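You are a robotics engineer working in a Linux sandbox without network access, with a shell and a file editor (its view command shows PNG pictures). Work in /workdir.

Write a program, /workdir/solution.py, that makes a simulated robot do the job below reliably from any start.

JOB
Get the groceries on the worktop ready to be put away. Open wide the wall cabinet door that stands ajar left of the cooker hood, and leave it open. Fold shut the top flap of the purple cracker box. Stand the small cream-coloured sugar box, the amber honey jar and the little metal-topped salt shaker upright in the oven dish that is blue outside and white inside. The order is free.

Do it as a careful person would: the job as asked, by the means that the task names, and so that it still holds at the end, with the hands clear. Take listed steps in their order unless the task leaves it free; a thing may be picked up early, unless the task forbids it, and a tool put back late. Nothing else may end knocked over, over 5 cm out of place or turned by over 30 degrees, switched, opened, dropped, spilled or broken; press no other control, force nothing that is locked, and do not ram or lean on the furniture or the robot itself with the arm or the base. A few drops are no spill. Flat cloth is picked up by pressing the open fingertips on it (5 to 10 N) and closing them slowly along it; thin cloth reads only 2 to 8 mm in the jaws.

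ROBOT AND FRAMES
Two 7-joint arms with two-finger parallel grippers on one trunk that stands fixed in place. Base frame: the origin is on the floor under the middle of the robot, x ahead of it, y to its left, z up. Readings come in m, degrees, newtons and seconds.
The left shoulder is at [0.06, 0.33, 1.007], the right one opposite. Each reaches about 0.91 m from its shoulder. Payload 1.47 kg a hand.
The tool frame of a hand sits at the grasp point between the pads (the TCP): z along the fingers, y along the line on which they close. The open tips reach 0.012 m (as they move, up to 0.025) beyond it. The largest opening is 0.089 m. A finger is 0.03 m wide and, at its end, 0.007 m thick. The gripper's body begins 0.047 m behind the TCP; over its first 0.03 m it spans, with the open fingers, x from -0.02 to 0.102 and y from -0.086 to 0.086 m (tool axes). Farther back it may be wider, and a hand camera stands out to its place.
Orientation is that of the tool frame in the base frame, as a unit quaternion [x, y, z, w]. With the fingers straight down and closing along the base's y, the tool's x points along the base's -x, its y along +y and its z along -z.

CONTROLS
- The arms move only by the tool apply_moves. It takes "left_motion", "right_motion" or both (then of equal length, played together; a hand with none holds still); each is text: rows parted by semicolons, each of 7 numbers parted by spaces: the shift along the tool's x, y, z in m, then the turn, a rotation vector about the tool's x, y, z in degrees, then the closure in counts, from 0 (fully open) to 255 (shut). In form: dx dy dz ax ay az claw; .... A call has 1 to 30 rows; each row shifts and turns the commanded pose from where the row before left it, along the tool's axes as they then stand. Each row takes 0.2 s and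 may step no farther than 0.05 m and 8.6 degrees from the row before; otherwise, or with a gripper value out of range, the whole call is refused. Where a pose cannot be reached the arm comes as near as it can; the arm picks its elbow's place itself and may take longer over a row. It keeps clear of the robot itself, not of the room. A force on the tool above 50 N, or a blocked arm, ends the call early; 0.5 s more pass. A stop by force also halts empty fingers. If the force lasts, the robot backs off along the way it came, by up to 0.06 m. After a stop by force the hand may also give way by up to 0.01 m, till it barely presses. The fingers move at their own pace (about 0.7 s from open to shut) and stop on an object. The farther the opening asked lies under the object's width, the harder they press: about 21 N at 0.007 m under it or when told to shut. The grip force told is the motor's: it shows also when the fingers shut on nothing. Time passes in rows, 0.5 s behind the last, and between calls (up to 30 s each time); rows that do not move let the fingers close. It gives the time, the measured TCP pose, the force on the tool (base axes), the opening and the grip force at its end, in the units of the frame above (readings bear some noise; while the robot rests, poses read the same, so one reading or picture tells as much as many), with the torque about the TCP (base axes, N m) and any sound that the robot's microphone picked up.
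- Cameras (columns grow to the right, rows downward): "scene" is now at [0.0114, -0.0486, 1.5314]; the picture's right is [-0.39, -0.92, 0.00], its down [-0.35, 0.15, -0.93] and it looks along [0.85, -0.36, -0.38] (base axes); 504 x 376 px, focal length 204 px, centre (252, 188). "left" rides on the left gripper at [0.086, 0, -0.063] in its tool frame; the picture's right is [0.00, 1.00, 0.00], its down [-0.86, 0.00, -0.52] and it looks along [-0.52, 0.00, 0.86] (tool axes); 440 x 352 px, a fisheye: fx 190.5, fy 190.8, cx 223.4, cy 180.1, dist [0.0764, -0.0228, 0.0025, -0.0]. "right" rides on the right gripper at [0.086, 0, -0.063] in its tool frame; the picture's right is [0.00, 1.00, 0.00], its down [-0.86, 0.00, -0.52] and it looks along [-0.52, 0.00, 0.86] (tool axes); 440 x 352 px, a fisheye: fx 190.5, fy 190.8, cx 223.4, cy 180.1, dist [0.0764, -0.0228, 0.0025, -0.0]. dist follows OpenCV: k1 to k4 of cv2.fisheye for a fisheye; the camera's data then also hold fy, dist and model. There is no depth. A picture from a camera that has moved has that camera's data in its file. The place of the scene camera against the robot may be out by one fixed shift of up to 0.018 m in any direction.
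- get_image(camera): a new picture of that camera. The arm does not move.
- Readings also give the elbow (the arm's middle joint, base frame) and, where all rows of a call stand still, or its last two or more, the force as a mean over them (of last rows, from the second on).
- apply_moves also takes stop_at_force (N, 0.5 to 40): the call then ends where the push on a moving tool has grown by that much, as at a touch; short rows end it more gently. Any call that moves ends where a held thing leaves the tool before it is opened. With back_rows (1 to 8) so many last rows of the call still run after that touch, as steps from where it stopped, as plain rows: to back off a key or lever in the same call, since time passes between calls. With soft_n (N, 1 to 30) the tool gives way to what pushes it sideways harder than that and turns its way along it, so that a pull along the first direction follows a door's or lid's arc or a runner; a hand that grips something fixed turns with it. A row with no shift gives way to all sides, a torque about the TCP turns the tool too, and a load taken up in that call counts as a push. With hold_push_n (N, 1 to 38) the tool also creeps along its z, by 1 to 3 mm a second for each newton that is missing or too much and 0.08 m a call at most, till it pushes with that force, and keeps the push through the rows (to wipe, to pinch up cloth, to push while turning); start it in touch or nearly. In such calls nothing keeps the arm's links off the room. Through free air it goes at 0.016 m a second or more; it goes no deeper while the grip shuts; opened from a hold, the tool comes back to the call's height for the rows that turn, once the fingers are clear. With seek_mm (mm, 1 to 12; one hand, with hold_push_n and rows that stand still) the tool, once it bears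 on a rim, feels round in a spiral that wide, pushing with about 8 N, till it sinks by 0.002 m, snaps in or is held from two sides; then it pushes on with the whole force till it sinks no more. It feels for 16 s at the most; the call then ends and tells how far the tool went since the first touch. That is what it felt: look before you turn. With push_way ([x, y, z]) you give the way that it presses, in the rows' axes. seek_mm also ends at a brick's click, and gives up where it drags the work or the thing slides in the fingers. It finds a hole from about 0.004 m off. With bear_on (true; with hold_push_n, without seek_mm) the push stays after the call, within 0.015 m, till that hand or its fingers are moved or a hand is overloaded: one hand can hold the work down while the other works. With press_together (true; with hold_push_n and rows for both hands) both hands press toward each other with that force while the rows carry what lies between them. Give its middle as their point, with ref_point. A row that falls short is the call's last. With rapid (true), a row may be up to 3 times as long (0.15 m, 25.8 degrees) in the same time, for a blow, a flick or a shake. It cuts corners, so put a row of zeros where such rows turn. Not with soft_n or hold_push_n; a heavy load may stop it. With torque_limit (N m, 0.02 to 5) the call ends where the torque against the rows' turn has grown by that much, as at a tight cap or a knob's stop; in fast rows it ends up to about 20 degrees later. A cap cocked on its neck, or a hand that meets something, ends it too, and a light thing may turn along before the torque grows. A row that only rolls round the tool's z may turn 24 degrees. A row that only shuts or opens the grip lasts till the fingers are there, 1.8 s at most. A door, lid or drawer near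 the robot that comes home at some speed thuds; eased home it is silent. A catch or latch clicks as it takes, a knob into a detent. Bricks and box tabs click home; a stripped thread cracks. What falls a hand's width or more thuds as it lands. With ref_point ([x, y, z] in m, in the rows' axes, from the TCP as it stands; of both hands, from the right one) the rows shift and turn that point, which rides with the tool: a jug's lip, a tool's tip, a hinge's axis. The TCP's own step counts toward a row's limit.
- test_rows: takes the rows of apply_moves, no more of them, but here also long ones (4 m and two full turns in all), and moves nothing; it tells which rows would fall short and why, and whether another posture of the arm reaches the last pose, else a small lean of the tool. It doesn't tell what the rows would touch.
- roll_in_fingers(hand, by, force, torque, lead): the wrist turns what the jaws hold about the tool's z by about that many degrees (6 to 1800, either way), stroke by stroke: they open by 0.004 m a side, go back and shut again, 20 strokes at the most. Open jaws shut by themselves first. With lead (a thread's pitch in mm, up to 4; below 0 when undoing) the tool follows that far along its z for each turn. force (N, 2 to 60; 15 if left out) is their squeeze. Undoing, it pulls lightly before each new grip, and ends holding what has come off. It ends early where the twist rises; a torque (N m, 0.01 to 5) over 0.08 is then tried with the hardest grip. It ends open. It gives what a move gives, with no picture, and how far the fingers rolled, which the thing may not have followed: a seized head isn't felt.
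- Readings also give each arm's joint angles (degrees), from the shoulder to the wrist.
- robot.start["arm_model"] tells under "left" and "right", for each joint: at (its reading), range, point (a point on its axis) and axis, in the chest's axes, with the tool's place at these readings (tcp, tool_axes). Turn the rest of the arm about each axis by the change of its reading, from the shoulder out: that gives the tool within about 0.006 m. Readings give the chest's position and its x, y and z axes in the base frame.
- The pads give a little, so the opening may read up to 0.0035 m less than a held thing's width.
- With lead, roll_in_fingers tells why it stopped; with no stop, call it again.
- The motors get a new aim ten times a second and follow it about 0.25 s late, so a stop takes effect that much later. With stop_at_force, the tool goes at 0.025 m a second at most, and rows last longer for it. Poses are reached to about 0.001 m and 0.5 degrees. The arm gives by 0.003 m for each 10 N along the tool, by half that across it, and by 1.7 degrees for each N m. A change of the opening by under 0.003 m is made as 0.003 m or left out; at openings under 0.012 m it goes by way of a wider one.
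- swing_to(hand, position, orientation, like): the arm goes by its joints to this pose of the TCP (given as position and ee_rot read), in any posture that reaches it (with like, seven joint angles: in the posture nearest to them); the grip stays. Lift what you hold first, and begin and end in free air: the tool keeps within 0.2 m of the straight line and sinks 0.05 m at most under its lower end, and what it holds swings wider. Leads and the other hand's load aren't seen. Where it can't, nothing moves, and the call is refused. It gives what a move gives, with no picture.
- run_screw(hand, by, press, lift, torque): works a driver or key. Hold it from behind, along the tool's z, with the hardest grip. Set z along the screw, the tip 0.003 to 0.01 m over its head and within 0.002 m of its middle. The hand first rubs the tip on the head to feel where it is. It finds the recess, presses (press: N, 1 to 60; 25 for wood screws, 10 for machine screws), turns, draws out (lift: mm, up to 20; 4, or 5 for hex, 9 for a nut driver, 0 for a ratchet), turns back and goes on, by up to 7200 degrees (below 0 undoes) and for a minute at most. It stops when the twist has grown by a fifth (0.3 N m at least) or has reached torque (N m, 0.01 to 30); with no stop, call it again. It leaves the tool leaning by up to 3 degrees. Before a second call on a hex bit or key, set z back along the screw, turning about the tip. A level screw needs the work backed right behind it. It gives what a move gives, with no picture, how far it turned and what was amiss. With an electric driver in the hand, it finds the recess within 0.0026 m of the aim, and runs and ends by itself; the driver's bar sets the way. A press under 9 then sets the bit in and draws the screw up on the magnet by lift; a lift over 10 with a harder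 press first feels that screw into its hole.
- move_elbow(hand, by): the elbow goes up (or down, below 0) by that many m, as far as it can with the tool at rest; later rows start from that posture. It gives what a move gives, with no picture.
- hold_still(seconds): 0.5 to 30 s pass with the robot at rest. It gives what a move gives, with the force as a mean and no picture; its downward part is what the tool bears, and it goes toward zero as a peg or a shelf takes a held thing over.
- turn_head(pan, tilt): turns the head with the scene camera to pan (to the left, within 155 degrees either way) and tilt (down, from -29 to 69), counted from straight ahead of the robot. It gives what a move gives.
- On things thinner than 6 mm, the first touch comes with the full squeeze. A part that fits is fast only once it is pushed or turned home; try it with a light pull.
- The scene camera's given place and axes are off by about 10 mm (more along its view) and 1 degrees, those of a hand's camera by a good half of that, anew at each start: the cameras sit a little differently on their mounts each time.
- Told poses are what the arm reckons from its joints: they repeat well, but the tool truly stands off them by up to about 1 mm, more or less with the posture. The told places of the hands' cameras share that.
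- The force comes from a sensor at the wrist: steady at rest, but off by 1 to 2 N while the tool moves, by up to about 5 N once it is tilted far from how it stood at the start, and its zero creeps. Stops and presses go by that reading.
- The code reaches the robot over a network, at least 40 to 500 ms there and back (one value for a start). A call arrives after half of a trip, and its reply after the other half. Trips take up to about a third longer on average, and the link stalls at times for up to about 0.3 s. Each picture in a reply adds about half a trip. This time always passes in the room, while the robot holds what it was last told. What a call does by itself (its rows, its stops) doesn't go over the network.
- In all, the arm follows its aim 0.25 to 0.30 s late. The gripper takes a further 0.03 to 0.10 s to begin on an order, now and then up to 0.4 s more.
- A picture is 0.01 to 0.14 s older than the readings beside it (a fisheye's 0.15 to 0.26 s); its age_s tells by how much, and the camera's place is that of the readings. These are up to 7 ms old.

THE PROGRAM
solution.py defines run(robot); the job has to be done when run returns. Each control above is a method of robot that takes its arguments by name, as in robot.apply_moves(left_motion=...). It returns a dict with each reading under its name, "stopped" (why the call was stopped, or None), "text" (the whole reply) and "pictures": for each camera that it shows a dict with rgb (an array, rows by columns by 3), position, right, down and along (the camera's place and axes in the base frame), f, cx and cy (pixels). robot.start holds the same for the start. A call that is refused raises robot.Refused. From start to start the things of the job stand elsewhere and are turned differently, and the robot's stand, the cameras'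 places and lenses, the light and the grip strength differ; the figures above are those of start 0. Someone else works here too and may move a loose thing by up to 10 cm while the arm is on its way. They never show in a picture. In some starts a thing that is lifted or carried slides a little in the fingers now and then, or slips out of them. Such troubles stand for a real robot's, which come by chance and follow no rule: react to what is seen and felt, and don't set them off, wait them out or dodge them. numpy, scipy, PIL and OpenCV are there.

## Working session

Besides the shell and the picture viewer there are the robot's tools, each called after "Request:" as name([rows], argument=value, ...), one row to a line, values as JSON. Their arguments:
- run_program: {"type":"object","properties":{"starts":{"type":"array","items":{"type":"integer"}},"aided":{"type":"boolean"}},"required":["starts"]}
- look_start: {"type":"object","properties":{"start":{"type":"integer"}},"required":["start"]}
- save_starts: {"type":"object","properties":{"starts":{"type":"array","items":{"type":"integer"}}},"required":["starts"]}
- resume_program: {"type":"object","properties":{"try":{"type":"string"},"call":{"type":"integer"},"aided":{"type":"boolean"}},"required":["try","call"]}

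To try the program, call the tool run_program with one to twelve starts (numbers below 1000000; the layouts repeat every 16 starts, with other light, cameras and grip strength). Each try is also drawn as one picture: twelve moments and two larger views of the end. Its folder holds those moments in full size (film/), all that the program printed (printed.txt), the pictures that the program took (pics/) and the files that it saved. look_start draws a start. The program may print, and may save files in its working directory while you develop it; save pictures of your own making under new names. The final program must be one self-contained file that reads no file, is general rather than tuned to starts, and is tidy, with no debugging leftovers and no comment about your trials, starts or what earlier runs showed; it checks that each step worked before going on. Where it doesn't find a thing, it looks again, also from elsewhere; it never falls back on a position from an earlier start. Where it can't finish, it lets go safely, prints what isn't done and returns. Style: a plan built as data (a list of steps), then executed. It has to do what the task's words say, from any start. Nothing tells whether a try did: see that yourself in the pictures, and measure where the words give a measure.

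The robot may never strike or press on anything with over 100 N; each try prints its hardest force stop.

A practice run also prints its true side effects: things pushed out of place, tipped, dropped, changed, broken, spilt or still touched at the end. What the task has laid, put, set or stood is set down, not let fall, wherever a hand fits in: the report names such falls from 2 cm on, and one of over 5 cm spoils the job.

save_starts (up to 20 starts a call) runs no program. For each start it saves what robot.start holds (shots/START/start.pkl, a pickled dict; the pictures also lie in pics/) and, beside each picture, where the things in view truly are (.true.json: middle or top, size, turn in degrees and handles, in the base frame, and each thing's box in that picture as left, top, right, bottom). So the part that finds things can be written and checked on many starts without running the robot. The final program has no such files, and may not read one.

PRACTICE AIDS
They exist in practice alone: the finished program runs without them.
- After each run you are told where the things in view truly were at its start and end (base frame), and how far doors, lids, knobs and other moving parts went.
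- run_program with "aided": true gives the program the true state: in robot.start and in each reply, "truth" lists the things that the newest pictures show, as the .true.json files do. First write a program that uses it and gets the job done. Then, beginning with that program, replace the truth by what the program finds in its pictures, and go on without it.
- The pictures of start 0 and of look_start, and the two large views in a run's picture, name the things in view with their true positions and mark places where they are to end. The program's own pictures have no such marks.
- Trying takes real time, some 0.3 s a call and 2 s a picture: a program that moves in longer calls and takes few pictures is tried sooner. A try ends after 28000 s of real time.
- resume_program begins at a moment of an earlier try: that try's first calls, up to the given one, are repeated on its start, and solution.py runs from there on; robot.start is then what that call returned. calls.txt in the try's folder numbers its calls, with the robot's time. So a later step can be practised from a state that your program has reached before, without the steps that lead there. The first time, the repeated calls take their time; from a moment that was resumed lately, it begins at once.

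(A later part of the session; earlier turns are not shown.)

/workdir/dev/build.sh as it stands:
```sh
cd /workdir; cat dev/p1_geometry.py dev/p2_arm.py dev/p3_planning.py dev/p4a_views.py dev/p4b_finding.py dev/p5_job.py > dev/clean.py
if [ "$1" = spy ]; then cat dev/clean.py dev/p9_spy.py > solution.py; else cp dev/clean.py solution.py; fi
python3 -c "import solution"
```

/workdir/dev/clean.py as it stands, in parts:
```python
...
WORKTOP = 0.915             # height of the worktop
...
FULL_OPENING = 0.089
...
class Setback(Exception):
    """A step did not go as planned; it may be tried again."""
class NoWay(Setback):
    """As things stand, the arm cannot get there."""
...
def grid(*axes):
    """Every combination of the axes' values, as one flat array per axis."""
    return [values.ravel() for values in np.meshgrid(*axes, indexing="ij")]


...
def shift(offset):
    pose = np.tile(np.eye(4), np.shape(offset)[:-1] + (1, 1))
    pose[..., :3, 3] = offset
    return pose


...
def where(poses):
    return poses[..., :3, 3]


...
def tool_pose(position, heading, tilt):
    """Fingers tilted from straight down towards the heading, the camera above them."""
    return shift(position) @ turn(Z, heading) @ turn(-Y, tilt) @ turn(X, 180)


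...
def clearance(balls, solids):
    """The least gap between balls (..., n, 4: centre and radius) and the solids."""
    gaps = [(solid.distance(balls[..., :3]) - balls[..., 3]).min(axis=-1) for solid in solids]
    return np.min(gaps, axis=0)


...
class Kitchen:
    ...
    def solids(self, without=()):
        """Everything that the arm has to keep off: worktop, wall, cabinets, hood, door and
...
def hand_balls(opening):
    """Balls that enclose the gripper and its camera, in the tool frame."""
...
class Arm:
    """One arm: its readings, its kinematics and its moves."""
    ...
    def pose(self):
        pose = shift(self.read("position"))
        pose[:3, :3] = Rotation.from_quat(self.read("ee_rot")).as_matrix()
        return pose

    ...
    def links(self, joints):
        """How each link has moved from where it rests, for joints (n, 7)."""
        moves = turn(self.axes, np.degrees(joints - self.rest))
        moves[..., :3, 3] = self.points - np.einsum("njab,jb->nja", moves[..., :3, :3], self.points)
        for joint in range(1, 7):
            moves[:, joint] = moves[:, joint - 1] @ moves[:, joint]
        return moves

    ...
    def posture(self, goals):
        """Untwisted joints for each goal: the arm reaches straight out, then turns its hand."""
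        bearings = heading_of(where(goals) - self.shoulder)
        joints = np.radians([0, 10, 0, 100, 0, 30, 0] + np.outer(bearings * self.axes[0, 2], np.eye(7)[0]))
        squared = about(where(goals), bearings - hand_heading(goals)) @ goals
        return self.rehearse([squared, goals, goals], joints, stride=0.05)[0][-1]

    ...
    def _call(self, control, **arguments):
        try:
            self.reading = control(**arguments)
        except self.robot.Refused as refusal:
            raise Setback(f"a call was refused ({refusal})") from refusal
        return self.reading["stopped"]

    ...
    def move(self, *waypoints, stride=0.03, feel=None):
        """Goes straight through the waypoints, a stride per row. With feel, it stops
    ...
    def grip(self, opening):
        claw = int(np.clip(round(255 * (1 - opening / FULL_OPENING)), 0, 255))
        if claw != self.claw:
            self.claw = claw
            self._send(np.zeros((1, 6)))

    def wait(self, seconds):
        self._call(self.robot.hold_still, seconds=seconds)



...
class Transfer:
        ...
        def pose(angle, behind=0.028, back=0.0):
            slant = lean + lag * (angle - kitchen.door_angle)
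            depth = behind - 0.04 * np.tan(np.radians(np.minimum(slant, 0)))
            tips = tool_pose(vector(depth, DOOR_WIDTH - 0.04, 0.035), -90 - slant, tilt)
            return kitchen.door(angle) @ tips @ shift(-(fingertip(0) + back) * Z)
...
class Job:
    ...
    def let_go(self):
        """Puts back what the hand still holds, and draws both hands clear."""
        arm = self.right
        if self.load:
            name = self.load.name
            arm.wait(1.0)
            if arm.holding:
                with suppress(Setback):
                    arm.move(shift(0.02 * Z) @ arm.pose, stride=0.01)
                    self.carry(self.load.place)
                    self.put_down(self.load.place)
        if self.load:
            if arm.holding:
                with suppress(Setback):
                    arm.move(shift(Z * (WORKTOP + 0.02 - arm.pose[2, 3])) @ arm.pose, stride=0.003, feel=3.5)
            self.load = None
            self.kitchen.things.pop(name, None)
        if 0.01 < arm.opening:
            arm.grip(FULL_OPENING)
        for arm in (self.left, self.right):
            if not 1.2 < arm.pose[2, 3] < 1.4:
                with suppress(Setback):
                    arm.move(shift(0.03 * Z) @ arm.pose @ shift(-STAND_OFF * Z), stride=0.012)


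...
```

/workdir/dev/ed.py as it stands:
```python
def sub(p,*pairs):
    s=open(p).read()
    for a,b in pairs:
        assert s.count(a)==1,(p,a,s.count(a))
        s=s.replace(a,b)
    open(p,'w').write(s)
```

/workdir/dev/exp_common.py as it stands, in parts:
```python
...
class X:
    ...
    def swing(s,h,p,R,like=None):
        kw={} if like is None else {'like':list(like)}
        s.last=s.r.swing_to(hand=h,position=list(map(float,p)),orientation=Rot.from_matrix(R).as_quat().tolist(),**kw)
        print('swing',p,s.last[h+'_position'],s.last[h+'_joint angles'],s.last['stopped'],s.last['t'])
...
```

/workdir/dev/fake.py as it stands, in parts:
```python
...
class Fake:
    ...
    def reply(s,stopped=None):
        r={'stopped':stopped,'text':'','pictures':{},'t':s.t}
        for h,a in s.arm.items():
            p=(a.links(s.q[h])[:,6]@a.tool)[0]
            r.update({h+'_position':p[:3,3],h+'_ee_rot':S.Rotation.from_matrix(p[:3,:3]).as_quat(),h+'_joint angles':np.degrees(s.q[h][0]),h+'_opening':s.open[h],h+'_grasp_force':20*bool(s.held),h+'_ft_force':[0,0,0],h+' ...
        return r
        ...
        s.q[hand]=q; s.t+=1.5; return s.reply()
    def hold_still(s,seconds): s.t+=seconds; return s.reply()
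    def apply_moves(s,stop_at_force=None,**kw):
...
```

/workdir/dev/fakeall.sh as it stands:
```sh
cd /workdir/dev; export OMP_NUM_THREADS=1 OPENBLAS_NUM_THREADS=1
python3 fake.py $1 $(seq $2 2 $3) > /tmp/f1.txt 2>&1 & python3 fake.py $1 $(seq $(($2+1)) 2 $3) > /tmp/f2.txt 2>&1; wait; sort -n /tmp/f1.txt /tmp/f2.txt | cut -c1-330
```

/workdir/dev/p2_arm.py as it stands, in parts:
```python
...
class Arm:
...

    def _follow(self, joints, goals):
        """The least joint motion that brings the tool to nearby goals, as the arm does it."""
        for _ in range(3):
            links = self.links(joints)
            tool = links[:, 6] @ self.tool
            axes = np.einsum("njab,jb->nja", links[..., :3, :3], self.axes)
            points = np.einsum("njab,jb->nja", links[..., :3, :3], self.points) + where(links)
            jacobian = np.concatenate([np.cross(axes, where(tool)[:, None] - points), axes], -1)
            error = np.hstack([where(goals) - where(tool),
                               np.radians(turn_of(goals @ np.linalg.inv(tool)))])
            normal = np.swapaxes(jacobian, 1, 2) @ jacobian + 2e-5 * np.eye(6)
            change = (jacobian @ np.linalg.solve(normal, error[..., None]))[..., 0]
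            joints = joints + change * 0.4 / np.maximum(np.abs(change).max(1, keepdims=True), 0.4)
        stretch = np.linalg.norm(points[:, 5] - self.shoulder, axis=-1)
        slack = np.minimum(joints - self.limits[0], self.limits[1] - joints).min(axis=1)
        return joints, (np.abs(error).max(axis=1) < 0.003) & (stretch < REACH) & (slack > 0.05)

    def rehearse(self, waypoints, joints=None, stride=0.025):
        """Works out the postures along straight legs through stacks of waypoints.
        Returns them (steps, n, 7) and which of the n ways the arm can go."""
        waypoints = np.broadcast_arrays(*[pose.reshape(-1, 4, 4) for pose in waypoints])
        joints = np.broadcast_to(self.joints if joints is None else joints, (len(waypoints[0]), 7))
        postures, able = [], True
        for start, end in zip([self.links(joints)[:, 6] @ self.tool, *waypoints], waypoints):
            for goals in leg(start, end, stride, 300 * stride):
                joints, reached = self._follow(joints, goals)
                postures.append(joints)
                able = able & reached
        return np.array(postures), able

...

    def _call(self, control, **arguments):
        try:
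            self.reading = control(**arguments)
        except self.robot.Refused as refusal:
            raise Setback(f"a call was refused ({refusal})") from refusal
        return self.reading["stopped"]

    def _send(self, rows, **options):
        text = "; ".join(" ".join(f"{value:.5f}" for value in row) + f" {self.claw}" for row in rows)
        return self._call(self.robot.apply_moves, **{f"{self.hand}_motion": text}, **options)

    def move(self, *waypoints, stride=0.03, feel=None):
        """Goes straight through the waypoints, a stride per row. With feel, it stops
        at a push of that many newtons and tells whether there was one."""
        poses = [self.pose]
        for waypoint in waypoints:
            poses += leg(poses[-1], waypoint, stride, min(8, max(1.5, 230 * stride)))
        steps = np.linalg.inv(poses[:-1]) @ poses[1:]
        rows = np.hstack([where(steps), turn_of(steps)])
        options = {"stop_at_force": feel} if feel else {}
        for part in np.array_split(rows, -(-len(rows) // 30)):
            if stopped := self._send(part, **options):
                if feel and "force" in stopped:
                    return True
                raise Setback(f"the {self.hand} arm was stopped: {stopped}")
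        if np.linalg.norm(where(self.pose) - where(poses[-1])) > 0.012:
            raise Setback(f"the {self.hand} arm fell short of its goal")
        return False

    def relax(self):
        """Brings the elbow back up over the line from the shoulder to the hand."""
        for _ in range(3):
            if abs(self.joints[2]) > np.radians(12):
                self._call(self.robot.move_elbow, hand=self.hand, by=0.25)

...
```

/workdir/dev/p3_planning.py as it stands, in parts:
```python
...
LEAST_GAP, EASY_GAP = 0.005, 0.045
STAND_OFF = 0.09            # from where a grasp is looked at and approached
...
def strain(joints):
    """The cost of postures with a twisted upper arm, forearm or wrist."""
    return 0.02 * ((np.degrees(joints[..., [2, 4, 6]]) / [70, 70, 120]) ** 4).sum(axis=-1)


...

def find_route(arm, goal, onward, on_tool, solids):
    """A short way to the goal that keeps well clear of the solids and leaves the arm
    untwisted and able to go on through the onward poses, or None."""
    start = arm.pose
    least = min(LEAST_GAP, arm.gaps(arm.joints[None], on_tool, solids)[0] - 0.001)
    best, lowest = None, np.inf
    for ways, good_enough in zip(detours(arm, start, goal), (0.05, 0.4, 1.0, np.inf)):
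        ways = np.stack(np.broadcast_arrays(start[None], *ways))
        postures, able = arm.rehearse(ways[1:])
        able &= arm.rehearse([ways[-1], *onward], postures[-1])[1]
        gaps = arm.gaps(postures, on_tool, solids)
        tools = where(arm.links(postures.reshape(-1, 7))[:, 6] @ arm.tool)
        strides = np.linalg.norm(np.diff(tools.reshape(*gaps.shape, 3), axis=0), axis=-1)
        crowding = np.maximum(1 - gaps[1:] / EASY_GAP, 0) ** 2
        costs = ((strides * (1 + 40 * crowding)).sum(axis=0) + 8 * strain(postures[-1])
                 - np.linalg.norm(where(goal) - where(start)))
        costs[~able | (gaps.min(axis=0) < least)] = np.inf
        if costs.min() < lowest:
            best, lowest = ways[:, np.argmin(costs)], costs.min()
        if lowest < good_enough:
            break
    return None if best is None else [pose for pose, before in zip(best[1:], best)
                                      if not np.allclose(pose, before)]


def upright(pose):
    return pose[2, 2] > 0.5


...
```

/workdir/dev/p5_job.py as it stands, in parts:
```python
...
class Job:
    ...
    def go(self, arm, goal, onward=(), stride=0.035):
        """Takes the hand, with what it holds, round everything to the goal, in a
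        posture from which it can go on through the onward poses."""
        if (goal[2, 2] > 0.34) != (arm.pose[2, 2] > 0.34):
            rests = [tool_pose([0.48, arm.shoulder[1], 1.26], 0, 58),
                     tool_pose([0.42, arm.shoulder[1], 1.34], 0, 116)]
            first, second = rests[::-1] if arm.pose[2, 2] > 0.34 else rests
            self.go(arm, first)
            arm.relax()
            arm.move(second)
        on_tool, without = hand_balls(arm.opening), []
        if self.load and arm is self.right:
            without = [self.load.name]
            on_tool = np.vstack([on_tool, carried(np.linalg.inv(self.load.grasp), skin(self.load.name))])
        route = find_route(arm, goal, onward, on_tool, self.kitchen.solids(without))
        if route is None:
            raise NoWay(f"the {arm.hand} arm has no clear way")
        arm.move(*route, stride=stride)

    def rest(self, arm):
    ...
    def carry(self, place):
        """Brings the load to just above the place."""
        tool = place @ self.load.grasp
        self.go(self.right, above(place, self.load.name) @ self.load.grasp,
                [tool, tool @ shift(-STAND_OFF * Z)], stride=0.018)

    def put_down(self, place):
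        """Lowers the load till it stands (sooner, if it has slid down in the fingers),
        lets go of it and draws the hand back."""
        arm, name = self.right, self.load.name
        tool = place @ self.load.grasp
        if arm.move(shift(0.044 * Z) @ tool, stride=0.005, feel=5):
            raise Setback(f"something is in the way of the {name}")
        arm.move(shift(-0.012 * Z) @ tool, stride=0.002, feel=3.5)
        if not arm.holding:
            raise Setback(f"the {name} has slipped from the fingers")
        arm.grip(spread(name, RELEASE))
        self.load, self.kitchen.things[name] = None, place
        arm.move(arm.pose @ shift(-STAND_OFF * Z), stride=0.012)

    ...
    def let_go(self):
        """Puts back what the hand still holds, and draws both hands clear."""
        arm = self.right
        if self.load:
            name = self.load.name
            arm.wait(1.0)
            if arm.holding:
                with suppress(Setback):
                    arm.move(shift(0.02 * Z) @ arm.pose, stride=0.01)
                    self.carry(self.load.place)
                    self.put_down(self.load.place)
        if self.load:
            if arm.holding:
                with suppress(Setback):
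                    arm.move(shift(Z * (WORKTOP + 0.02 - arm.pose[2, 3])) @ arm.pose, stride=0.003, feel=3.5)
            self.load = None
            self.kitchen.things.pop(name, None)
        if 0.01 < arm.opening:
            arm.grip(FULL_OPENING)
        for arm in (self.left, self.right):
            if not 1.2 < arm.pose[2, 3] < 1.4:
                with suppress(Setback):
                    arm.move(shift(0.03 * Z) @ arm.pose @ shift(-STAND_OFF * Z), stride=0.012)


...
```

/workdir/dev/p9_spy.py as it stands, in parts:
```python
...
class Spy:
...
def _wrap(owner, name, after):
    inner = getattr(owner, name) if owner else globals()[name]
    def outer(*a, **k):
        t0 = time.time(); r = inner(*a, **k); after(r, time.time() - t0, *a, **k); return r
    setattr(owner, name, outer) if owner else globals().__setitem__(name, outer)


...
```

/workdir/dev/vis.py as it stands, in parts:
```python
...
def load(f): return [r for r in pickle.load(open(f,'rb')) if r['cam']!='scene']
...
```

```bash
cd /workdir/dev; cat > e5.py <<'E'

import sys, pickle
np.set_printoptions(precision=3, suppress=True, linewidth=200)
def run(robot):
    arm = Arm(robot, "right"); arm.claw = 255
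    print('start', np.degrees(arm.joints), where(arm.pose), arm.pose[:3, 2])
    arm.move(shift(0.1 * Z) @ arm.pose @ shift(-0.09 * Z))
    print('up', np.degrees(arm.joints), where(arm.pose), arm.pose[:3, 2])
    goal = arm.posture(tool_pose([0.48, arm.shoulder[1], 1.26], 0, 58)[None])[0]
    print('goal', np.degrees(goal))
    q0 = arm.joints
    n = int(np.ceil(np.degrees(np.abs(goal - q0).max()) / 25))
    for q in np.linspace(q0, goal, n + 1)[1:]:
        p = (arm.links(q[None])[:, 6] @ arm.tool)[0]
        try:
            arm._call(robot.swing_to, hand='right', position=where(p).tolist(), orientation=Rotation.from_matrix(p[:3, :3]).as_quat().tolist(), like=np.degrees(q).tolist())
        except Setback as s:
            print(s)
        print(arm.reading['t'], np.degrees(q), np.degrees(arm.joints - q), where(p), where(arm.pose) - where(p), arm.reading['stopped'])
    print(arm.reading['text'])
E
sh build.sh; cat clean.py e5.py > ../solution.py
```

```text
(no output)
```

Request:
resume_program(try="014_start101", call=140)

```text
start 101: the program crashed; ended at 265 s after 1 calls; force stops 0; side effects: salt shaker tipped; picture: runs/015_start101/film.png
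truly, at the start (base frame, m): middle wall cabinet right door middle [0.528, -0.639, 1.846], turned to 29.0 degrees (shut 0.0, open 100.0); cracker box flap middle [0.512, 0.14, 1.158], turned to 59.9 degrees (shut 0.0, open 190.0); sugar box middle [0.373, -0.508, 1.0], turned -97.0 degrees; oven dish middle [0.56, -0.1, 0.945], turned 0.0 degrees; honey jar middle [0.503, -0.305, 0.963], turned 80.0 degrees; salt shaker middle [0.726, -0.34, 0.959], turned 114.0 degrees; sugar box flap middle [0.369, -0.507, 1.085], turned to -0.0 degrees (shut 0.0, open 190.0); lid middle [0.503, -0.305, 1.007], turned 80.0 degrees; cracker sleeve middle [0.5, 0.174, 1.019], turned -90.0 degrees; cracker box middle [0.5, 0.14, 1.02], turned -90.0 degrees; cracker sleeve middle [0.5, 0.106, 1.019], turned -70.0 degrees
truly, at the end (base frame, m): middle wall cabinet right door middle [0.528, -0.639, 1.846], turned to 29.0 degrees (shut 0.0, open 100.0); cracker box flap middle [0.495, 0.14, 1.125], turned to -0.0 degrees (shut 0.0, open 190.0); sugar box middle [0.373, -0.508, 1.0], turned -97.0 degrees; oven dish middle [0.56, -0.1, 0.945], turned 0.0 degrees; honey jar middle [0.503, -0.305, 0.963], turned 80.0 degrees; salt shaker middle [0.604, -0.57, 0.934], turned 153.0 degrees; sugar box flap middle [0.369, -0.507, 1.085], turned to -0.0 degrees (shut 0.0, open 190.0); lid middle [0.503, -0.305, 1.007], turned 80.0 degrees; cracker box middle [0.5, 0.14, 1.02], turned -90.0 degrees; cracker sleeve middle [0.5, 0.106, 1.019], turned -70.0 degrees
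truly, parts that move: middle wall cabinet right door turns from 0 (shut) to 100 (open) degrees: 29 at the start, 29 to 29 on the way, 29 at the end; cracker box flap turns from 0 (shut) to 190 (open) degrees: 59.9 at the start, -0 to 59.9 on the way, -0 at the end; sugar box flap turns from 0 (shut) to 190 (open) degrees: -0 at the start, -0 to -0 on the way, -0 at the end; front left burner knob turns from 0 (shut) to 160 (open) degrees: 0 at the start, 0 to 0 on the way, 0 at the end; toaster browning dial turns from 0 (shut) to 250 (open) degrees: 100 at the start, 100 to 100 on the way, 100 at the end; toaster lever slides from 0 (shut) to 76 (open) mm: -0 at the start, -0 to -0 on the way, -0 at the end; wide top drawer slides from 0 (shut) to 480 (open) mm: 0 at the start, 0 to 0 on the way, 0 at the end; back left burner knob turns from 0 (shut) to 160 (open) degrees: 0 at the start, 0 to 0 on the way, 0 at the end
start [ -7.6  21.2  -7.6  76.7 -18.   86.1 -73.7] [ 0.588 -0.543  1.056] [-0.15  -0.327 -0.933]
Traceback (most recent call last):
  File "solution.py", line 1577, in run
    arm.move(shift(0.1 * Z) @ arm.pose @ shift(-0.09 * Z))
    ~~~~~~~~^^^^^^^^^^^^^^^^^^^^^^^^^^^^^^^^^^^^^^^^^^^^^^
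  File "solution.py", line 422, in move
    raise Setback(f"the {self.hand} arm fell short of its goal")
<run_path>.Setback: the right arm fell short of its goal
```

```bash
cd /workdir/dev; python3 - <<'E'
from ed import sub
sub('e5.py',("    arm.move(shift(0.1 * Z) @ arm.pose @ shift(-0.09 * Z))\n","    with suppress(Setback):\n        arm.move(shift(0.1 * Z) @ arm.pose @ shift(-0.09 * Z))\n    print(arm.reading['text'])\n"))
E
cat clean.py e5.py > ../solution.py
```

```text
(no output)
```

Request:
resume_program(try="014_start101", call=140)

```text
start 101: the program ran to its end; ended at 271 s after 6 calls; force stops 1, the hardest at 50 N; side effects: salt shaker tipped; middle cabinet left door was changed; middle cabinet left door is still touched; picture: runs/016_start101/film.png
truly, at the start (base frame, m): middle wall cabinet right door middle [0.528, -0.639, 1.846], turned to 29.0 degrees (shut 0.0, open 100.0); cracker box flap middle [0.512, 0.14, 1.158], turned to 59.9 degrees (shut 0.0, open 190.0); sugar box middle [0.373, -0.508, 1.0], turned -97.0 degrees; oven dish middle [0.56, -0.1, 0.945], turned 0.0 degrees; honey jar middle [0.503, -0.305, 0.963], turned 80.0 degrees; salt shaker middle [0.726, -0.34, 0.959], turned 114.0 degrees; sugar box flap middle [0.369, -0.507, 1.085], turned to -0.0 degrees (shut 0.0, open 190.0); lid middle [0.503, -0.305, 1.007], turned 80.0 degrees; cracker sleeve middle [0.5, 0.174, 1.019], turned -90.0 degrees; cracker box middle [0.5, 0.14, 1.02], turned -90.0 degrees; cracker sleeve middle [0.5, 0.106, 1.019], turned -70.0 degrees
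truly, at the end (base frame, m): middle wall cabinet right door middle [0.528, -0.639, 1.846], turned to 29.0 degrees (shut 0.0, open 100.0); cracker box flap middle [0.495, 0.14, 1.125], turned to -0.0 degrees (shut 0.0, open 190.0); sugar box middle [0.373, -0.508, 1.0], turned -97.0 degrees; oven dish middle [0.56, -0.1, 0.945], turned 0.0 degrees; honey jar middle [0.503, -0.305, 0.963], turned 80.0 degrees; salt shaker middle [0.604, -0.57, 0.934], turned 153.0 degrees; sugar box flap middle [0.369, -0.507, 1.085], turned to -0.0 degrees (shut 0.0, open 190.0); lid middle [0.503, -0.305, 1.007], turned 80.0 degrees; cracker box middle [0.5, 0.14, 1.02], turned -90.0 degrees
truly, parts that move: middle wall cabinet right door turns from 0 (shut) to 100 (open) degrees: 29 at the start, 29 to 29 on the way, 29 at the end; cracker box flap turns from 0 (shut) to 190 (open) degrees: 59.9 at the start, -0 to 59.9 on the way, -0 at the end; sugar box flap turns from 0 (shut) to 190 (open) degrees: -0 at the start, -0 to -0 on the way, -0 at the end
, 1.0]]
up [ -7.3  42.2  -9.6  21.8 -16.4 118.9 -83.3] [ 0.596 -0.522  1.178] [-0.148 -0.327 -0.934]
goal [  0.005 -45.512   0.001 135.673  -0.     31.831   0.002]
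265.8 [ -5.839  24.658  -7.68   44.575 -13.12  101.486 -66.64 ] [ -1.161  11.142  -0.72  -14.475  -2.28   11.314 -10.06 ] [ 0.61  -0.503  1.225] [-0.007 -0.015 -0.029] stopped (right hand): the force on the tool passed its limit at 50 N (the readings are from after the stop); the commanded pose is now the measured one
267.1 [ -4.378   7.115  -5.76   67.349  -9.84   84.072 -49.979] [ -1.922  22.285  -2.04  -26.049  -4.16   21.228 -18.821] [ 0.602 -0.465  1.26 ] [ 0.008 -0.045 -0.065] stopped (right hand): the arm was blocked (hand on something outside); the commanded pose is now the measured one
268.3 [ -2.917 -10.427  -3.84   90.124  -6.56   66.659 -33.319] [ -2.583  32.727  -3.66  -37.824  -5.64   31.341 -27.381] [ 0.575 -0.416  1.28 ] [ 0.037 -0.082 -0.081] stopped (right hand): the arm was blocked (hand on something outside); the commanded pose is now the measured one
269.7 [ -1.456 -27.969  -1.919 112.899  -3.28   49.245 -16.658] [ -3.144  37.869  -5.681 -41.399  -6.52   36.455 -31.942] [ 0.532 -0.368  1.28 ] [ 0.065 -0.115 -0.085] stopped (right hand): the arm was blocked (hand on something outside); the commanded pose is now the measured one
271.1 [  0.005 -45.512   0.001 135.673  -0.     31.831   0.002] [ -3.705  45.512  -7.301 -50.373  -7.8    43.969 -39.202] [ 0.48 -0.33  1.26] [ 0.104 -0.132 -0.062] stopped (right hand): the arm was blocked; the commanded pose is now the measured one
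t: 271.1
left_position: [0.3098, 0.3594, 1.2792]
left_ee_rot: [0.891, -0.116, 0.435, 0.057]
left_ft_force: [0.1, 0.5, -0.2]
left_moment: [0.0, 0.02, -0.1]
left_opening: 0.0
left_grasp_force: 22.8
left_joint angles: [15.6, -72.9, -13.0, 133.2, -5.6, 67.1, -9.6]
left_elbow: [-0.1919, 0.4129, 1.1419]
right_position: [0.5839, -0.462, 1.1979]
right_ee_rot: [0.953, 0.245, 0.119, 0.131]
right_ft_force: [-0.7, 0.1, -0.3]
right_moment: [-0.01, -0.11, 0.02]
right_opening: 0.0
right_grasp_force: 0.0
right_joint angles: [-3.7, 0.0, -7.3, 85.3, -7.8, 75.8, -39.2]
right_elbow: [0.112, -0.34, 1.3]
the right wrist leant on something, up to 44 N
chest position: [-0.0, -0.0001, 1.007]
chest axes: [[1.0, 0.0, 0.0], [0.0, 1.0, 0.0001], [0.0, -0.0001, 1.0]]
hardest press of base, trunk or arm so far: 37 N
stops so far: 5, the hardest at 50 N
stopped (right hand): the arm was blocked; the commanded pose is now the measured one
```

```bash
cd /workdir/dev; python3 - <<'E'
from ed import sub
sub('p3_planning.py', ('''def find_route(arm, goal, onward, on_tool, solids):
    """A short way to the goal that keeps well clear of the solids and leaves the arm
    untwisted and able to go on through the onward poses, or None."""
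    start = arm.pose
    least = min(LEAST_GAP, arm.gaps(arm.joints[None], on_tool, solids)[0] - 0.001)
    best, lowest = None, np.inf
''', '''def way_costs(arm, postures, on_tool, solids):
    """The length of each way (steps, n, 7), counted manifold where it is tight. A way that
    comes too near a solid, and nearer than the arm now is, costs infinitely much."""
    now, body = arm.body(arm.joints, on_tool), arm.body(postures, on_tool)
    gaps = np.array([clearance(body, [solid]).reshape(postures.shape[:-1]) for solid in solids])
    least = np.array([np.minimum(clearance(now, [solid]) - 0.001, LEAST_GAP) for solid in solids])
    strides = np.linalg.norm(np.diff(where(arm.tools(postures)), axis=0), axis=-1)
    crowding = np.maximum(1 - gaps.min(axis=0)[1:] / EASY_GAP, 0) ** 2
    return np.where((gaps.min(axis=1) < least).any(axis=0), np.inf, (strides * (1 + 40 * crowding)).sum(axis=0))


def find_route(arm, goal, onward, on_tool, solids):
    """A short way to the goal that keeps well clear of the solids and leaves the arm
    untwisted and able to go on through the onward poses, or None."""
    start, best, lowest = arm.pose, None, np.inf
'''), ('''        gaps = arm.gaps(postures, on_tool, solids)
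        tools = where(arm.links(postures.reshape(-1, 7))[:, 6] @ arm.tool)
        strides = np.linalg.norm(np.diff(tools.reshape(*gaps.shape, 3), axis=0), axis=-1)
        crowding = np.maximum(1 - gaps[1:] / EASY_GAP, 0) ** 2
        costs = ((strides * (1 + 40 * crowding)).sum(axis=0) + 8 * strain(postures[-1])
                 - np.linalg.norm(where(goal) - where(start)))
        costs[~able | (gaps.min(axis=0) < least)] = np.inf
''', '''        costs = (way_costs(arm, postures, on_tool, solids) + 8 * strain(postures[-1])
                 - np.linalg.norm(where(goal) - where(start)))
        costs[~able] = np.inf
'''), ('''def upright(pose):
''', '''def find_swing(arm, goal, onward, on_tool, solids):
    """Where the tool has no straight ways: postures through which the joints bring it to
    the goal, clear of the solids, or None."""
    start, end = arm.joints, arm.posture(goal[None])[0]
    if not arm.rehearse([goal, *onward], end)[1][0]:
        return None
    chance, count = np.random.default_rng(0), 300
    for _ in range(3):
        shares = np.sort(chance.uniform(size=(2, count, 7)), axis=0)
        scatter = chance.normal(size=(2, count, 7)) * chance.uniform(0, 0.5, (count, 1))
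        vias = np.clip(start + (end - start) * shares + scatter, arm.limits[0] + 0.2, arm.limits[1] - 0.2)
        ways = np.stack(np.broadcast_arrays(start, *vias, end))
        postures = np.concatenate([np.linspace(*ends, 20) for ends in zip(ways, ways[1:])])
        costs = way_costs(arm, postures, on_tool, solids)
        if np.isfinite(costs.min()):
            return ways[1:, np.argmin(costs)]
    return None


def find_retreat(arm, on_tool, solids):
    """The farthest pose straight back and up from the tool's that there is room for."""
    back, up = (np.outer(lengths, Z) for lengths in grid((STAND_OFF, 0.06, 0.03, 0), (0.03, 0)))
    goals = shift(up) @ arm.pose @ shift(-back)
    postures, able = arm.rehearse([goals], stride=0.01)
    return next(iter(goals[able & np.isfinite(way_costs(arm, postures, on_tool, solids))]), arm.pose)


def upright(pose):
'''))
sub('p2_arm.py', ('''    def _follow(self, joints, goals):''', '''    def tools(self, postures):
        """The tool's pose in each posture."""
        return (self.links(postures.reshape(-1, 7))[:, 6] @ self.tool).reshape(*postures.shape[:-1], 4, 4)

    def _follow(self, joints, goals):'''),
('''zip([self.links(joints)[:, 6] @ self.tool, *waypoints], waypoints)''','''zip([self.tools(joints), *waypoints], waypoints)'''),
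('''    def relax(self):''', '''    def swing(self, *postures):
        """Goes by its joints through the postures, in steps too small for it to stray."""
        for posture in postures:
            count = int(np.degrees(np.abs(posture - self.joints).max()) // 20) + 1
            for joints in np.linspace(self.joints, posture, count + 1)[1:]:
                tool = self.tools(joints)
                self._call(self.robot.swing_to, hand=self.hand, position=where(tool).tolist(),
                           orientation=Rotation.from_matrix(tool[:3, :3]).as_quat().tolist(),
                           like=np.degrees(joints).tolist())

    def relax(self):'''),
('''    def _call(self, control, **arguments):
        try:
            self.reading = control(**arguments)
        except self.robot.Refused as refusal:
            raise Setback(f"a call was refused ({refusal})") from refusal
        return self.reading["stopped"]
''','''    def _call(self, control, **arguments):
        """Tells whether the call ended at a touch that it was feeling for; any other stop
        is a setback."""
        try:
            self.reading = control(**arguments)
        except self.robot.Refused as refusal:
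            raise Setback(f"a call was refused ({refusal})") from refusal
        stopped = self.reading["stopped"]
        if stopped and not ("stop_at_force" in arguments and "force" in stopped):
            raise Setback(f"the {self.hand} arm was stopped: {stopped}")
        return bool(stopped)
'''),
('''            if stopped := self._send(part, **options):
                if feel and "force" in stopped:
                    return True
                raise Setback(f"the {self.hand} arm was stopped: {stopped}")
''','''            if self._send(part, **options):
                return True
'''))
E
grep -n "_call\|_send\|\.wait(\|\.grip(\|\.relax(" p*.py | grep -v "p5_steps\|p8_\|p9_"; cat /workdir/runs/0*/log.txt | grep -a "^    [0-9]*s " | sed 's/^ *[0-9]*s //; s/row [0-9]*/row N/' | sort | uniq -c | sort -rn | cut -c1-200; grep -B12 -A12 "slipped" /workdir/runs/014_start103/log.txt | cut -c1-170
```

```text
p2_arm.py:148:    def _call(self, control, **arguments):
p2_arm.py:160:    def _send(self, rows, **options):
p2_arm.py:162:        return self._call(self.robot.apply_moves, **{f"{self.hand}_motion": text}, **options)
p2_arm.py:174:            if self._send(part, **options):
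p2_arm.py:186:                self._call(self.robot.swing_to, hand=self.hand, position=where(tool).tolist(),
p2_arm.py:194:                self._call(self.robot.move_elbow, hand=self.hand, by=0.25)
p2_arm.py:200:            self._send(np.zeros((1, 6)))
p2_arm.py:203:        self._call(self.robot.hold_still, seconds=seconds)
p5_job.py:42:            arm.relax()
p5_job.py:56:        arm.relax()
p5_job.py:69:        arm.wait(0.5)
p5_job.py:93:                    arm.grip(0)
p5_job.py:151:        self.right.grip(0)
p5_job.py:177:        arm.grip(0)
p5_job.py:218:            arm.grip(spread(name, APPROACH))
p5_job.py:239:        arm.grip(0)
p5_job.py:242:        arm.grip(arm.opening - 0.008)
p5_job.py:263:        arm.grip(spread(name, RELEASE))
p5_job.py:272:        arm.grip(0)
p5_job.py:328:            arm.wait(1.0)
p5_job.py:341:            arm.grip(FULL_OPENING)
    123 apply_moves stopped in row N (right hand): the force on the tool changed by as much as was asked; the []
     27 apply_moves stopped in row N (left hand): the force on the tool changed by as much as was asked; the  []
     21 apply_moves stopped in row N (left hand): the force on the tool changed by as much as was asked; the  ['heard: thud']
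      6 apply_moves stopped in row N (right hand): the held thing left the tool; the commanded pose is now the []
      4 apply_moves stopped in row N (right hand): the force on the tool changed by as much as was asked; the  []
      1 apply_moves stopped in row N (right hand): the held thing left the tool; the commanded pose is now the ['heard: thud']
      1 apply_moves stopped in row N (right hand): the held thing left the tool; the commanded pose is now th ['heard: thud']
  assess[18] sugar box   q0.35 s1.8 
PLAN 170s salt shaker cost 0.06 tilt 45 heading -0 -> 37
  locate[19] salt shaker [ 0.908 -0.336] q0.69 s1.0 x1.157 
  assess[19] oven dish   q0.78 s0.0 
  assess[19] cracker box q0.00 s0.0 
  assess[19] honey jar   q0.00 s0.0 
  locate[20] salt shaker [ 0.907 -0.337] q0.65 s1.0 x1.457 
    grip 0.0000 -> 0.0392 20 N
    grip 0.0312 -> 0.0392 20 N
  assess[21] oven dish   q0.82 s0.2 
  locate[21] oven dish   [0.619 0.065] q0.82 s0.2 x1.462 
    202s apply_moves stopped in row 4 (right hand): the force on the tool changed by as much as was asked; the  []
Setback in trying to stand the salt shaker in the oven dish: the salt shaker has slipped from the fingers.
    218s apply_moves stopped in row 4 (right hand): the force on the tool changed by as much as was asked; the  []
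  search[29] oven dish   [0.624 0.063] q0.91 s3.4 x3.082 
  search[29] cracker box [0.643 0.29 ] q0.89 s2.7 x2.530 
  flap 0 true None
  assess[29] sugar box   q0.49 s3.9 
  search[29] honey jar   [ 0.577 -0.197] q0.68 s4.2 x1.505 
  search[29] honey jar   [ 0.582 -0.185] LYING q0.28 s4.1 x0.548 
  search[29] salt shaker [ 0.913 -0.337] q0.85 s5.0 x1.072 
  search[29] salt shaker [ 0.935 -0.339] LYING q0.55 s5.0 x0.621 
PLAN 266s salt shaker cost 0.07 tilt 45 heading -0 -> 37
  locate[30] salt shaker [ 0.912 -0.338] q0.72 s1.0 x1.223 
  assess[30] oven dish   q0.55 s0.0 
```

```bash
cd /workdir; cat /tmp/show.py; python3 /tmp/show.py 014_start103 3 1 20 21 30; sed -n '/^1[0-3][0-9] /p' runs/014_start103/calls.txt | tr '\n' ';'; ls runs/014_start103/film
```

```text
exec(open('/workdir/dev/vis.py').read())
f=glob.glob(f'/workdir/runs/{sys.argv[1]}/record.pkl')[0]
R=pickle.load(open(f,'rb')); idx=[int(a) for a in sys.argv[4:]]
mont([Image.fromarray(np.uint8(R[i]['pic']['rgb'])) for i in idx],'/workdir/dev/m1.png',int(sys.argv[2]),float(sys.argv[3]),[f"{i} {R[i]['tag']}" for i in idx])
100 184.4 s apply_moves;101 185.3 s apply_moves;102 186.7 s apply_moves;103 192.3 s apply_moves;104 196.9 s apply_moves;105 198.0 s hold_still;106 198.1 s get_image;107 200.4 s apply_moves;108 201.7 s apply_moves;109 203.3 s hold_still;110 204.5 s apply_moves;111 210.4 s apply_moves;112 214.9 s apply_moves;113 217.1 s apply_moves;114 218.5 s apply_moves;115 219.7 s apply_moves;116 223.2 s apply_moves;117 225.4 s apply_moves;118 228.7 s apply_moves;119 229.7 s hold_still;120 229.8 s get_image;121 232.0 s apply_moves;122 233.1 s hold_still;123 233.2 s get_image;124 235.2 s apply_moves;125 236.3 s hold_still;126 236.3 s get_image;127 238.7 s apply_moves;128 239.8 s hold_still;129 239.9 s get_image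;130 241.9 s apply_moves;131 243.0 s hold_still;132 243.1 s get_image;133 245.9 s apply_moves;134 247.0 s hold_still;135 247.1 s get_image;136 250.5 s apply_moves;137 251.6 s hold_still;138 251.7 s get_image;139 253.8 s apply_moves;00_0s.png
01_30s.png
02_58s.png
03_89s.png
04_110s.png
05_143s.png
06_170s.png
07_215s.png
08_255s.png
09_322s.png
10_378s.png
11_465s.png
```

View /workdir/dev/m1.png

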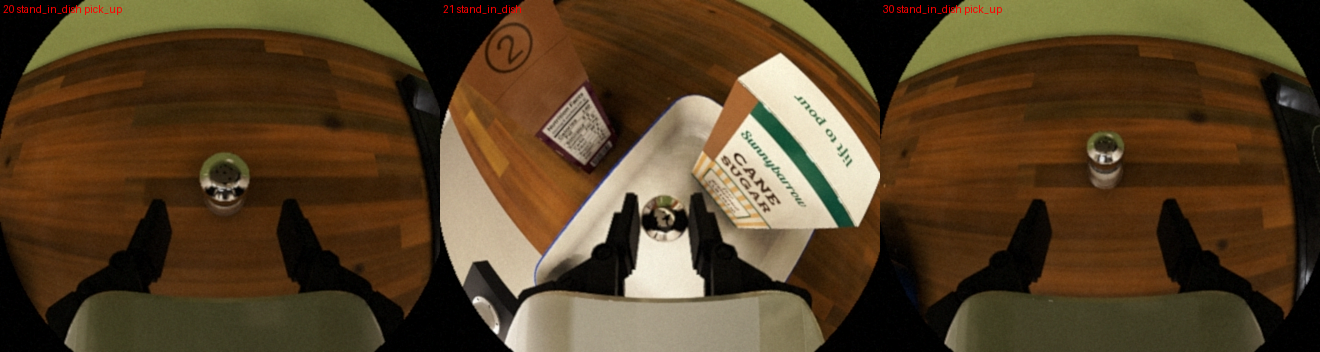

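```bash
cd /workdir/dev; python3 - <<'E'
from ed import sub
sub('p5_job.py', ('''        route = find_route(arm, goal, onward, on_tool, self.kitchen.solids(without))
        if route is None:
            raise NoWay(f"the {arm.hand} arm has no clear way")
        arm.move(*route, stride=stride)
''','''        problem = arm, goal, onward, on_tool, self.kitchen.solids(without)
        if route := find_route(*problem):
            arm.move(*route, stride=stride)
        elif not without and (postures := find_swing(*problem)):
            arm.swing(*postures)
        else:
            raise NoWay(f"the {arm.hand} arm has no clear way")
'''),
('''        arm.move(shift(-0.012 * Z) @ tool, stride=0.002, feel=3.5)
        if not arm.holding:
''','''        if not arm.move(shift(-0.012 * Z) @ tool, stride=0.002, feel=3.5) and not arm.holding:
'''),
('''        if self.load:
            name = self.load.name
            arm.wait(1.0)
            if arm.holding:
                with suppress(Setback):
                    arm.move(shift(0.02 * Z) @ arm.pose, stride=0.01)
                    self.carry(self.load.place)
                    self.put_down(self.load.place)
        if self.load:
            if arm.holding:
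                with suppress(Setback):
                    arm.move(shift(Z * (WORKTOP + 0.02 - arm.pose[2, 3])) @ arm.pose, stride=0.003, feel=3.5)
            self.load = None
            self.kitchen.things.pop(name, None)
        if 0.01 < arm.opening:
            arm.grip(FULL_OPENING)
        for arm in (self.left, self.right):
            if not 1.2 < arm.pose[2, 3] < 1.4:
                with suppress(Setback):
                    arm.move(shift(0.03 * Z) @ arm.pose @ shift(-STAND_OFF * Z), stride=0.012)
''','''        with suppress(Setback):
            arm.wait(1.0)
            if self.load and arm.holding:
                arm.move(shift(0.02 * Z) @ arm.pose, stride=0.01)
                self.carry(self.load.place)
                self.put_down(self.load.place)
        with suppress(Setback):
            if self.load and arm.holding:
                arm.move(shift(Z * (WORKTOP + 0.02 - arm.pose[2, 3])) @ arm.pose, stride=0.003, feel=3.5)
        if self.load:
            self.kitchen.things.pop(self.load.name, None)
            self.load = None
        for arm in (self.left, self.right):
            with suppress(Setback):
                if arm.opening > 0.01:
                    arm.grip(FULL_OPENING)
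                if not 1.2 < arm.pose[2, 3] < 1.4:
                    arm.move(find_retreat(arm, self.kitchen.solids()), stride=0.012)
'''))
sub('p3_planning.py', ('''            return ways[1:, np.argmin(costs)]
''','''            return list(ways[1:, np.argmin(costs)])
'''),('''def find_retreat(arm, on_tool, solids):''','''def find_retreat(arm, solids):'''),
('''    return next(iter(goals[able & np.isfinite(way_costs(arm, postures, on_tool, solids))]), arm.pose)
''','''    clear = np.isfinite(way_costs(arm, postures, hand_balls(arm.opening), solids))
    return next(iter(goals[able & clear]), arm.pose)
'''))
sub('fake.py', ('''    def hold_still(s,seconds)''','''    def swing_to(s,hand,position,orientation,like):
        a=s.arm[hand]; s.q[hand]=np.radians([like]); s.cmd[hand]=a.tools(s.q[hand][0]); s.t+=1.4
        if s.log[-1:]!=['SWING']: s.log.append('SWING')
        return s.reply()
    def hold_still(s,seconds)'''))
E
sh build.sh; time sh fakeall.sh plain 0 15
```

```text
0  251s/14s hon t35 h5, sal t35 h-32, sug t30 h44 | 
1  249s/14s hon t35 h-9, sal t35 h-44, sug t30 h23 | 
2  253s/16s hon t35 h17, sal t35 h16, sug t40 h17 | 
3  246s/14s hon t35 h1, sal t35 h-16, sug t30 h35 | 
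4  245s/13s hon t20 h-51, sal t20 h-32, sug t40 h-33 | 
5  250s/14s sal t35 h9, hon t35 h5, sug t30 h-97 | 
6  258s/14s sal t35 h-37, sug t30 h63, hon t35 h20 | 
7  263s/13s sug t50 h-22, sal t45 h1, hon t35 h17 | 
8  264s/14s hon t35 h10, sal t35 h1, sug t40 h1 | 
9  254s/14s sal t35 h37, hon t35 h15, sug t40 h-91 | 
10  248s/12s hon t20 h68, sal t20 h-34, sug t40 h5 | 
11  261s/15s hon t55 h36, sal t35 h-71, sug t40 h-56 | 
12  255s/12s hon t45 h-3, sal t35 h-9, sug t40 h-48 | 
13  267s/13s sal t35 h12, hon t35 h59, sug t40 h13 | 
14  257s/13s hon t35 h-27, sal t35 h-61, sug t40 h-22 | 
15  248s/12s hon t35 h45, sal t35 h-10, sug t40 h-7 | 
real	1m49.024s
user	3m29.671s
sys	0m4.682s
```

```bash
cd /workdir/dev; time sh fakeall.sh fall 0 47
```

```text
0  303s/16s hon t35 h5, sal t35 h-32, FELL top113 [ 0.8  -0.38], sal t35 h113, sug t30 h44 | 
1  335s/19s hon t35 h-9, sal t35 h-44, FELL top-68 [ 0.7  -0.51], sal t25 h-68, sal t35 h83, sug t30 h23 | 
2  329s/19s hon t35 h17, sal t35 h16, FELL top36 [ 0.79 -0.22], sal t25 h36, sal t35 h92, sug t30 h17 | 
3  339s/19s hon t35 h1, sal t35 h-16, FELL top-146 [ 0.61 -0.36], sug t30 h35, sal t35 h-146 | there is no way to bring the salt shaker into the dish.
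4  391s/21s hon t20 h-51, sal t20 h-32, FELL top39 [ 0.68 -0.31], sug t40 h-33, sal t25 h39, sal t35 h80, sal t20 h-20 | there is no way to bring the salt shaker into the dish.
5  346s/20s sal t35 h9, FELL top-162 [ 0.65 -0.29], hon t35 h5, sug t30 h-97, sal t35 h-162 | there is no way to bring the salt shaker into the dish.
6  412s/26s sal t35 h-37, FELL top63 [ 0.6  -0.24], sug t30 h63, hon t35 h20, sal t35 h-117, sal t55 h40, sal t20 h-20 | there is no way to bring the salt shaker into the dish.
7  342s/18s sug t50 h-22, sal t45 h1, FELL top-72 [ 0.79 -0.43], sal t45 h-72, sal t35 h-110, hon t35 h17 | 
8  335s/17s hon t35 h10, sal t35 h1, FELL top133 [ 0.74 -0.32], sal t25 h133, sal t35 h-2, sug t40 h1 | 
9  332s/20s sal t35 h37, FELL top78 [ 0.42 -0.33], sal t25 h-102, sal t35 h-135, hon t35 h15, sug t40 h-91 | 
10  337s/17s hon t20 h68, sal t20 h-34, FELL top27 [ 0.56 -0.28], sal t25 h27, sal t35 h-27, sug t40 h5 | 
11  380s/22s hon t55 h36, sal t35 h-71, FELL top-127 [ 0.83 -0.37], sug t50 h-56, sal t55 h53, sal t35 h-1 | there is no way to bring the salt shaker into the dish.
12  331s/16s hon t45 h-3, sal t35 h-9, FELL top-54 [ 0.73 -0.37], sal t25 h-54, sal t35 h75, sug t30 h-48 | 
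13  307s/16s sal t35 h12, FELL top-152 [ 0.7  -0.36], sal t35 h-152, hon t35 h59, sug t40 h13 | 
14  368s/19s hon t35 h-27, sal t35 h-61, FELL top51 [ 0.65 -0.38], sal t25 h51, sal t25 h41, sal t35 h-20, sug t40 h-22 | 
15  327s/15s hon t35 h45, sal t35 h-10, FELL top26 [ 0.54 -0.51], sal t25 h26, sal t35 h-41, sug t40 h-7 | 
16  295s/14s hon t35 h5, FELL top-113 [ 0.53 -0.29], hon t35 h-113, sal t35 h-32, sug t30 h44 | 
17  306s/15s hon t35 h-9, FELL top-103 [ 0.59 -0.29], hon t25 h-103, sal t20 h-44, sug t30 h23 | 
18  295s/16s hon t35 h17, FELL top169 [ 0.47 -0.27], hon t35 h169, sal t35 h16, sug t40 h17 | 
19  285s/16s hon t35 h1, FELL top-163 [ 0.49 -0.3 ], hon t35 h-163, sal t35 h-16, sug t30 h35 | 
20  296s/13s hon t20 h-51, FELL top-33 [ 0.55 -0.26], hon t25 h-33, sal t20 h-32, sug t40 h-33 | 
21  324s/15s sal t35 h9, hon t35 h5, FELL top165 [ 0.44 -0.28], hon t25 h-15, hon t35 h110, sug t30 h-97 | 
22  300s/15s sal t35 h-37, sug t30 h63, hon t35 h20, FELL top-15 [ 0.45 -0.26], hon t35 h-15 | 
23  329s/15s sug t50 h-22, sal t45 h1, hon t35 h17, FELL top55 [ 0.58 -0.28], hon t25 h55, hon t35 h89 | 
24  305s/15s hon t35 h10, FELL top23 [ 0.53 -0.29], hon t25 h23, sal t35 h1, sug t40 h1 | 
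25  308s/16s sal t35 h37, hon t35 h15, FELL top-179 [ 0.52 -0.26], hon t35 h-179, sug t40 h-91 | 
26  292s/14s hon t20 h68, FELL top20 [ 0.49 -0.31], hon t35 h20, sal t20 h-34, sug t40 h5 | 
27  304s/17s hon t55 h36, FELL top155 [ 0.57 -0.21], hon t35 h155, sal t35 h-71, sug t40 h-56 | 
28  296s/14s hon t45 h-3, FELL top-162 [ 0.6  -0.34], hon t35 h-162, sal t35 h-9, sug t40 h-48 | 
29  304s/15s sal t35 h12, hon t35 h59, FELL top-133 [ 0.51 -0.29], hon t35 h-133, sug t40 h13 | 
30  296s/15s hon t35 h-27, FELL top145 [ 0.37 -0.29], hon t35 h145, sal t35 h-61, sug t40 h-22 | 
31  360s/19s hon t35 h45, FELL top8 [ 0.6  -0.26], sal t35 h-10, sug t40 h-7 | there is no way to bring the honey jar into the dish. NOT DONE: stand the honey jar in the oven dish
32  417s/21s hon t35 h5, sal t35 h-32, FELL top67 [ 0.77 -0.36], sug t30 h44, sal t45 h67, sal t35 h-112, sal t20 h-41 | there is no way to bring the salt shaker into the dish.
33  414s/19s hon t35 h-9, sal t35 h-44, FELL top32 [ 0.75 -0.41], sug t30 h23, sal t45 h32, sal t25 h-101, sal t35 h-44 | there is no way to bring the salt shaker into the dish.
34  355s/17s hon t35 h17, sal t35 h16, FELL top-6 [ 0.92 -0.14], sug t30 h17 | there is no way to bring the salt shaker into the dish. NOT DONE: stand the salt shaker in the oven dish
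35  289s/14s hon t35 h1, sal t35 h-16, FELL top-145 [ 0.64 -0.28], sal t35 h-145, sug t30 h35 | 
36  400s/19s hon t20 h-51, sal t20 h-32, FELL top66 [ 0.66 -0.4 ], sug t40 h-33, sal t35 h-114, sal t55 h56, sal t20 h17 | there is no way to bring the salt shaker into the dish.
37  307s/15s sal t35 h9, FELL top-114 [ 0.64 -0.29], sal t25 h-114, hon t35 h5, sug t30 h-97 | 
38  307s/15s sal t35 h-37, FELL top156 [ 0.71 -0.23], sal t25 h156, sug t30 h63, hon t35 h20 | 
39  347s/16s sug t50 h-22, sal t45 h1, FELL top29 [ 0.84 -0.41], sal t55 h29, sal t35 h-110, hon t35 h17 | 
40  380s/19s hon t35 h10, sal t35 h1, FELL top69 [ 0.73 -0.19], sal t25 h69, sal t35 h-80, sal t35 h-122, sug t30 h1 | 
41  330s/18s sal t35 h37, FELL top-58 [ 0.47 -0.41], sal t25 h-58, sal t35 h80, hon t35 h15, sug t40 h-91 | 
42  299s/15s hon t20 h68, sal t20 h-34, FELL top-134 [ 0.69 -0.32], sal t55 h46, sug t40 h5 | 
43  336s/20s hon t55 h36, sal t35 h-71, FELL top31 [ 0.75 -0.26], sal t25 h31, sal t35 h101, sug t40 h-56 | 
44  296s/12s hon t45 h-3, sal t35 h-9, FELL top-122 [ 0.67 -0.38], sal t35 h-122, sug t30 h-48 | 
45  410s/20s sal t35 h12, FELL top4 [ 0.64 -0.3 ], hon t35 h74, sug t40 h13, sal t55 h4, sal t35 h-107, sal t20 h-17 | there is no way to bring the salt shaker into the dish.
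46  336s/18s hon t35 h-27, sal t35 h-61, FELL top4 [ 0.67 -0.35], sal t45 h4, sal t35 h-106, sug t30 h-22 | 
47  308s/14s hon t35 h45, sal t35 h-10, FELL top168 [ 0.55 -0.53], sal t35 h168, sug t40 h-7 | 
real	6m52.128s
user	13m14.760s
sys	0m14.550s
```

```bash
cd /workdir/dev; cat >> p9_spy.py <<'E'


_wrap(Arm, 'swing', lambda r, dt, arm, *p: print('SWING', [np.degrees(q).round() for q in p]))
E
sh build.sh spy
```

```text
(no output)
```

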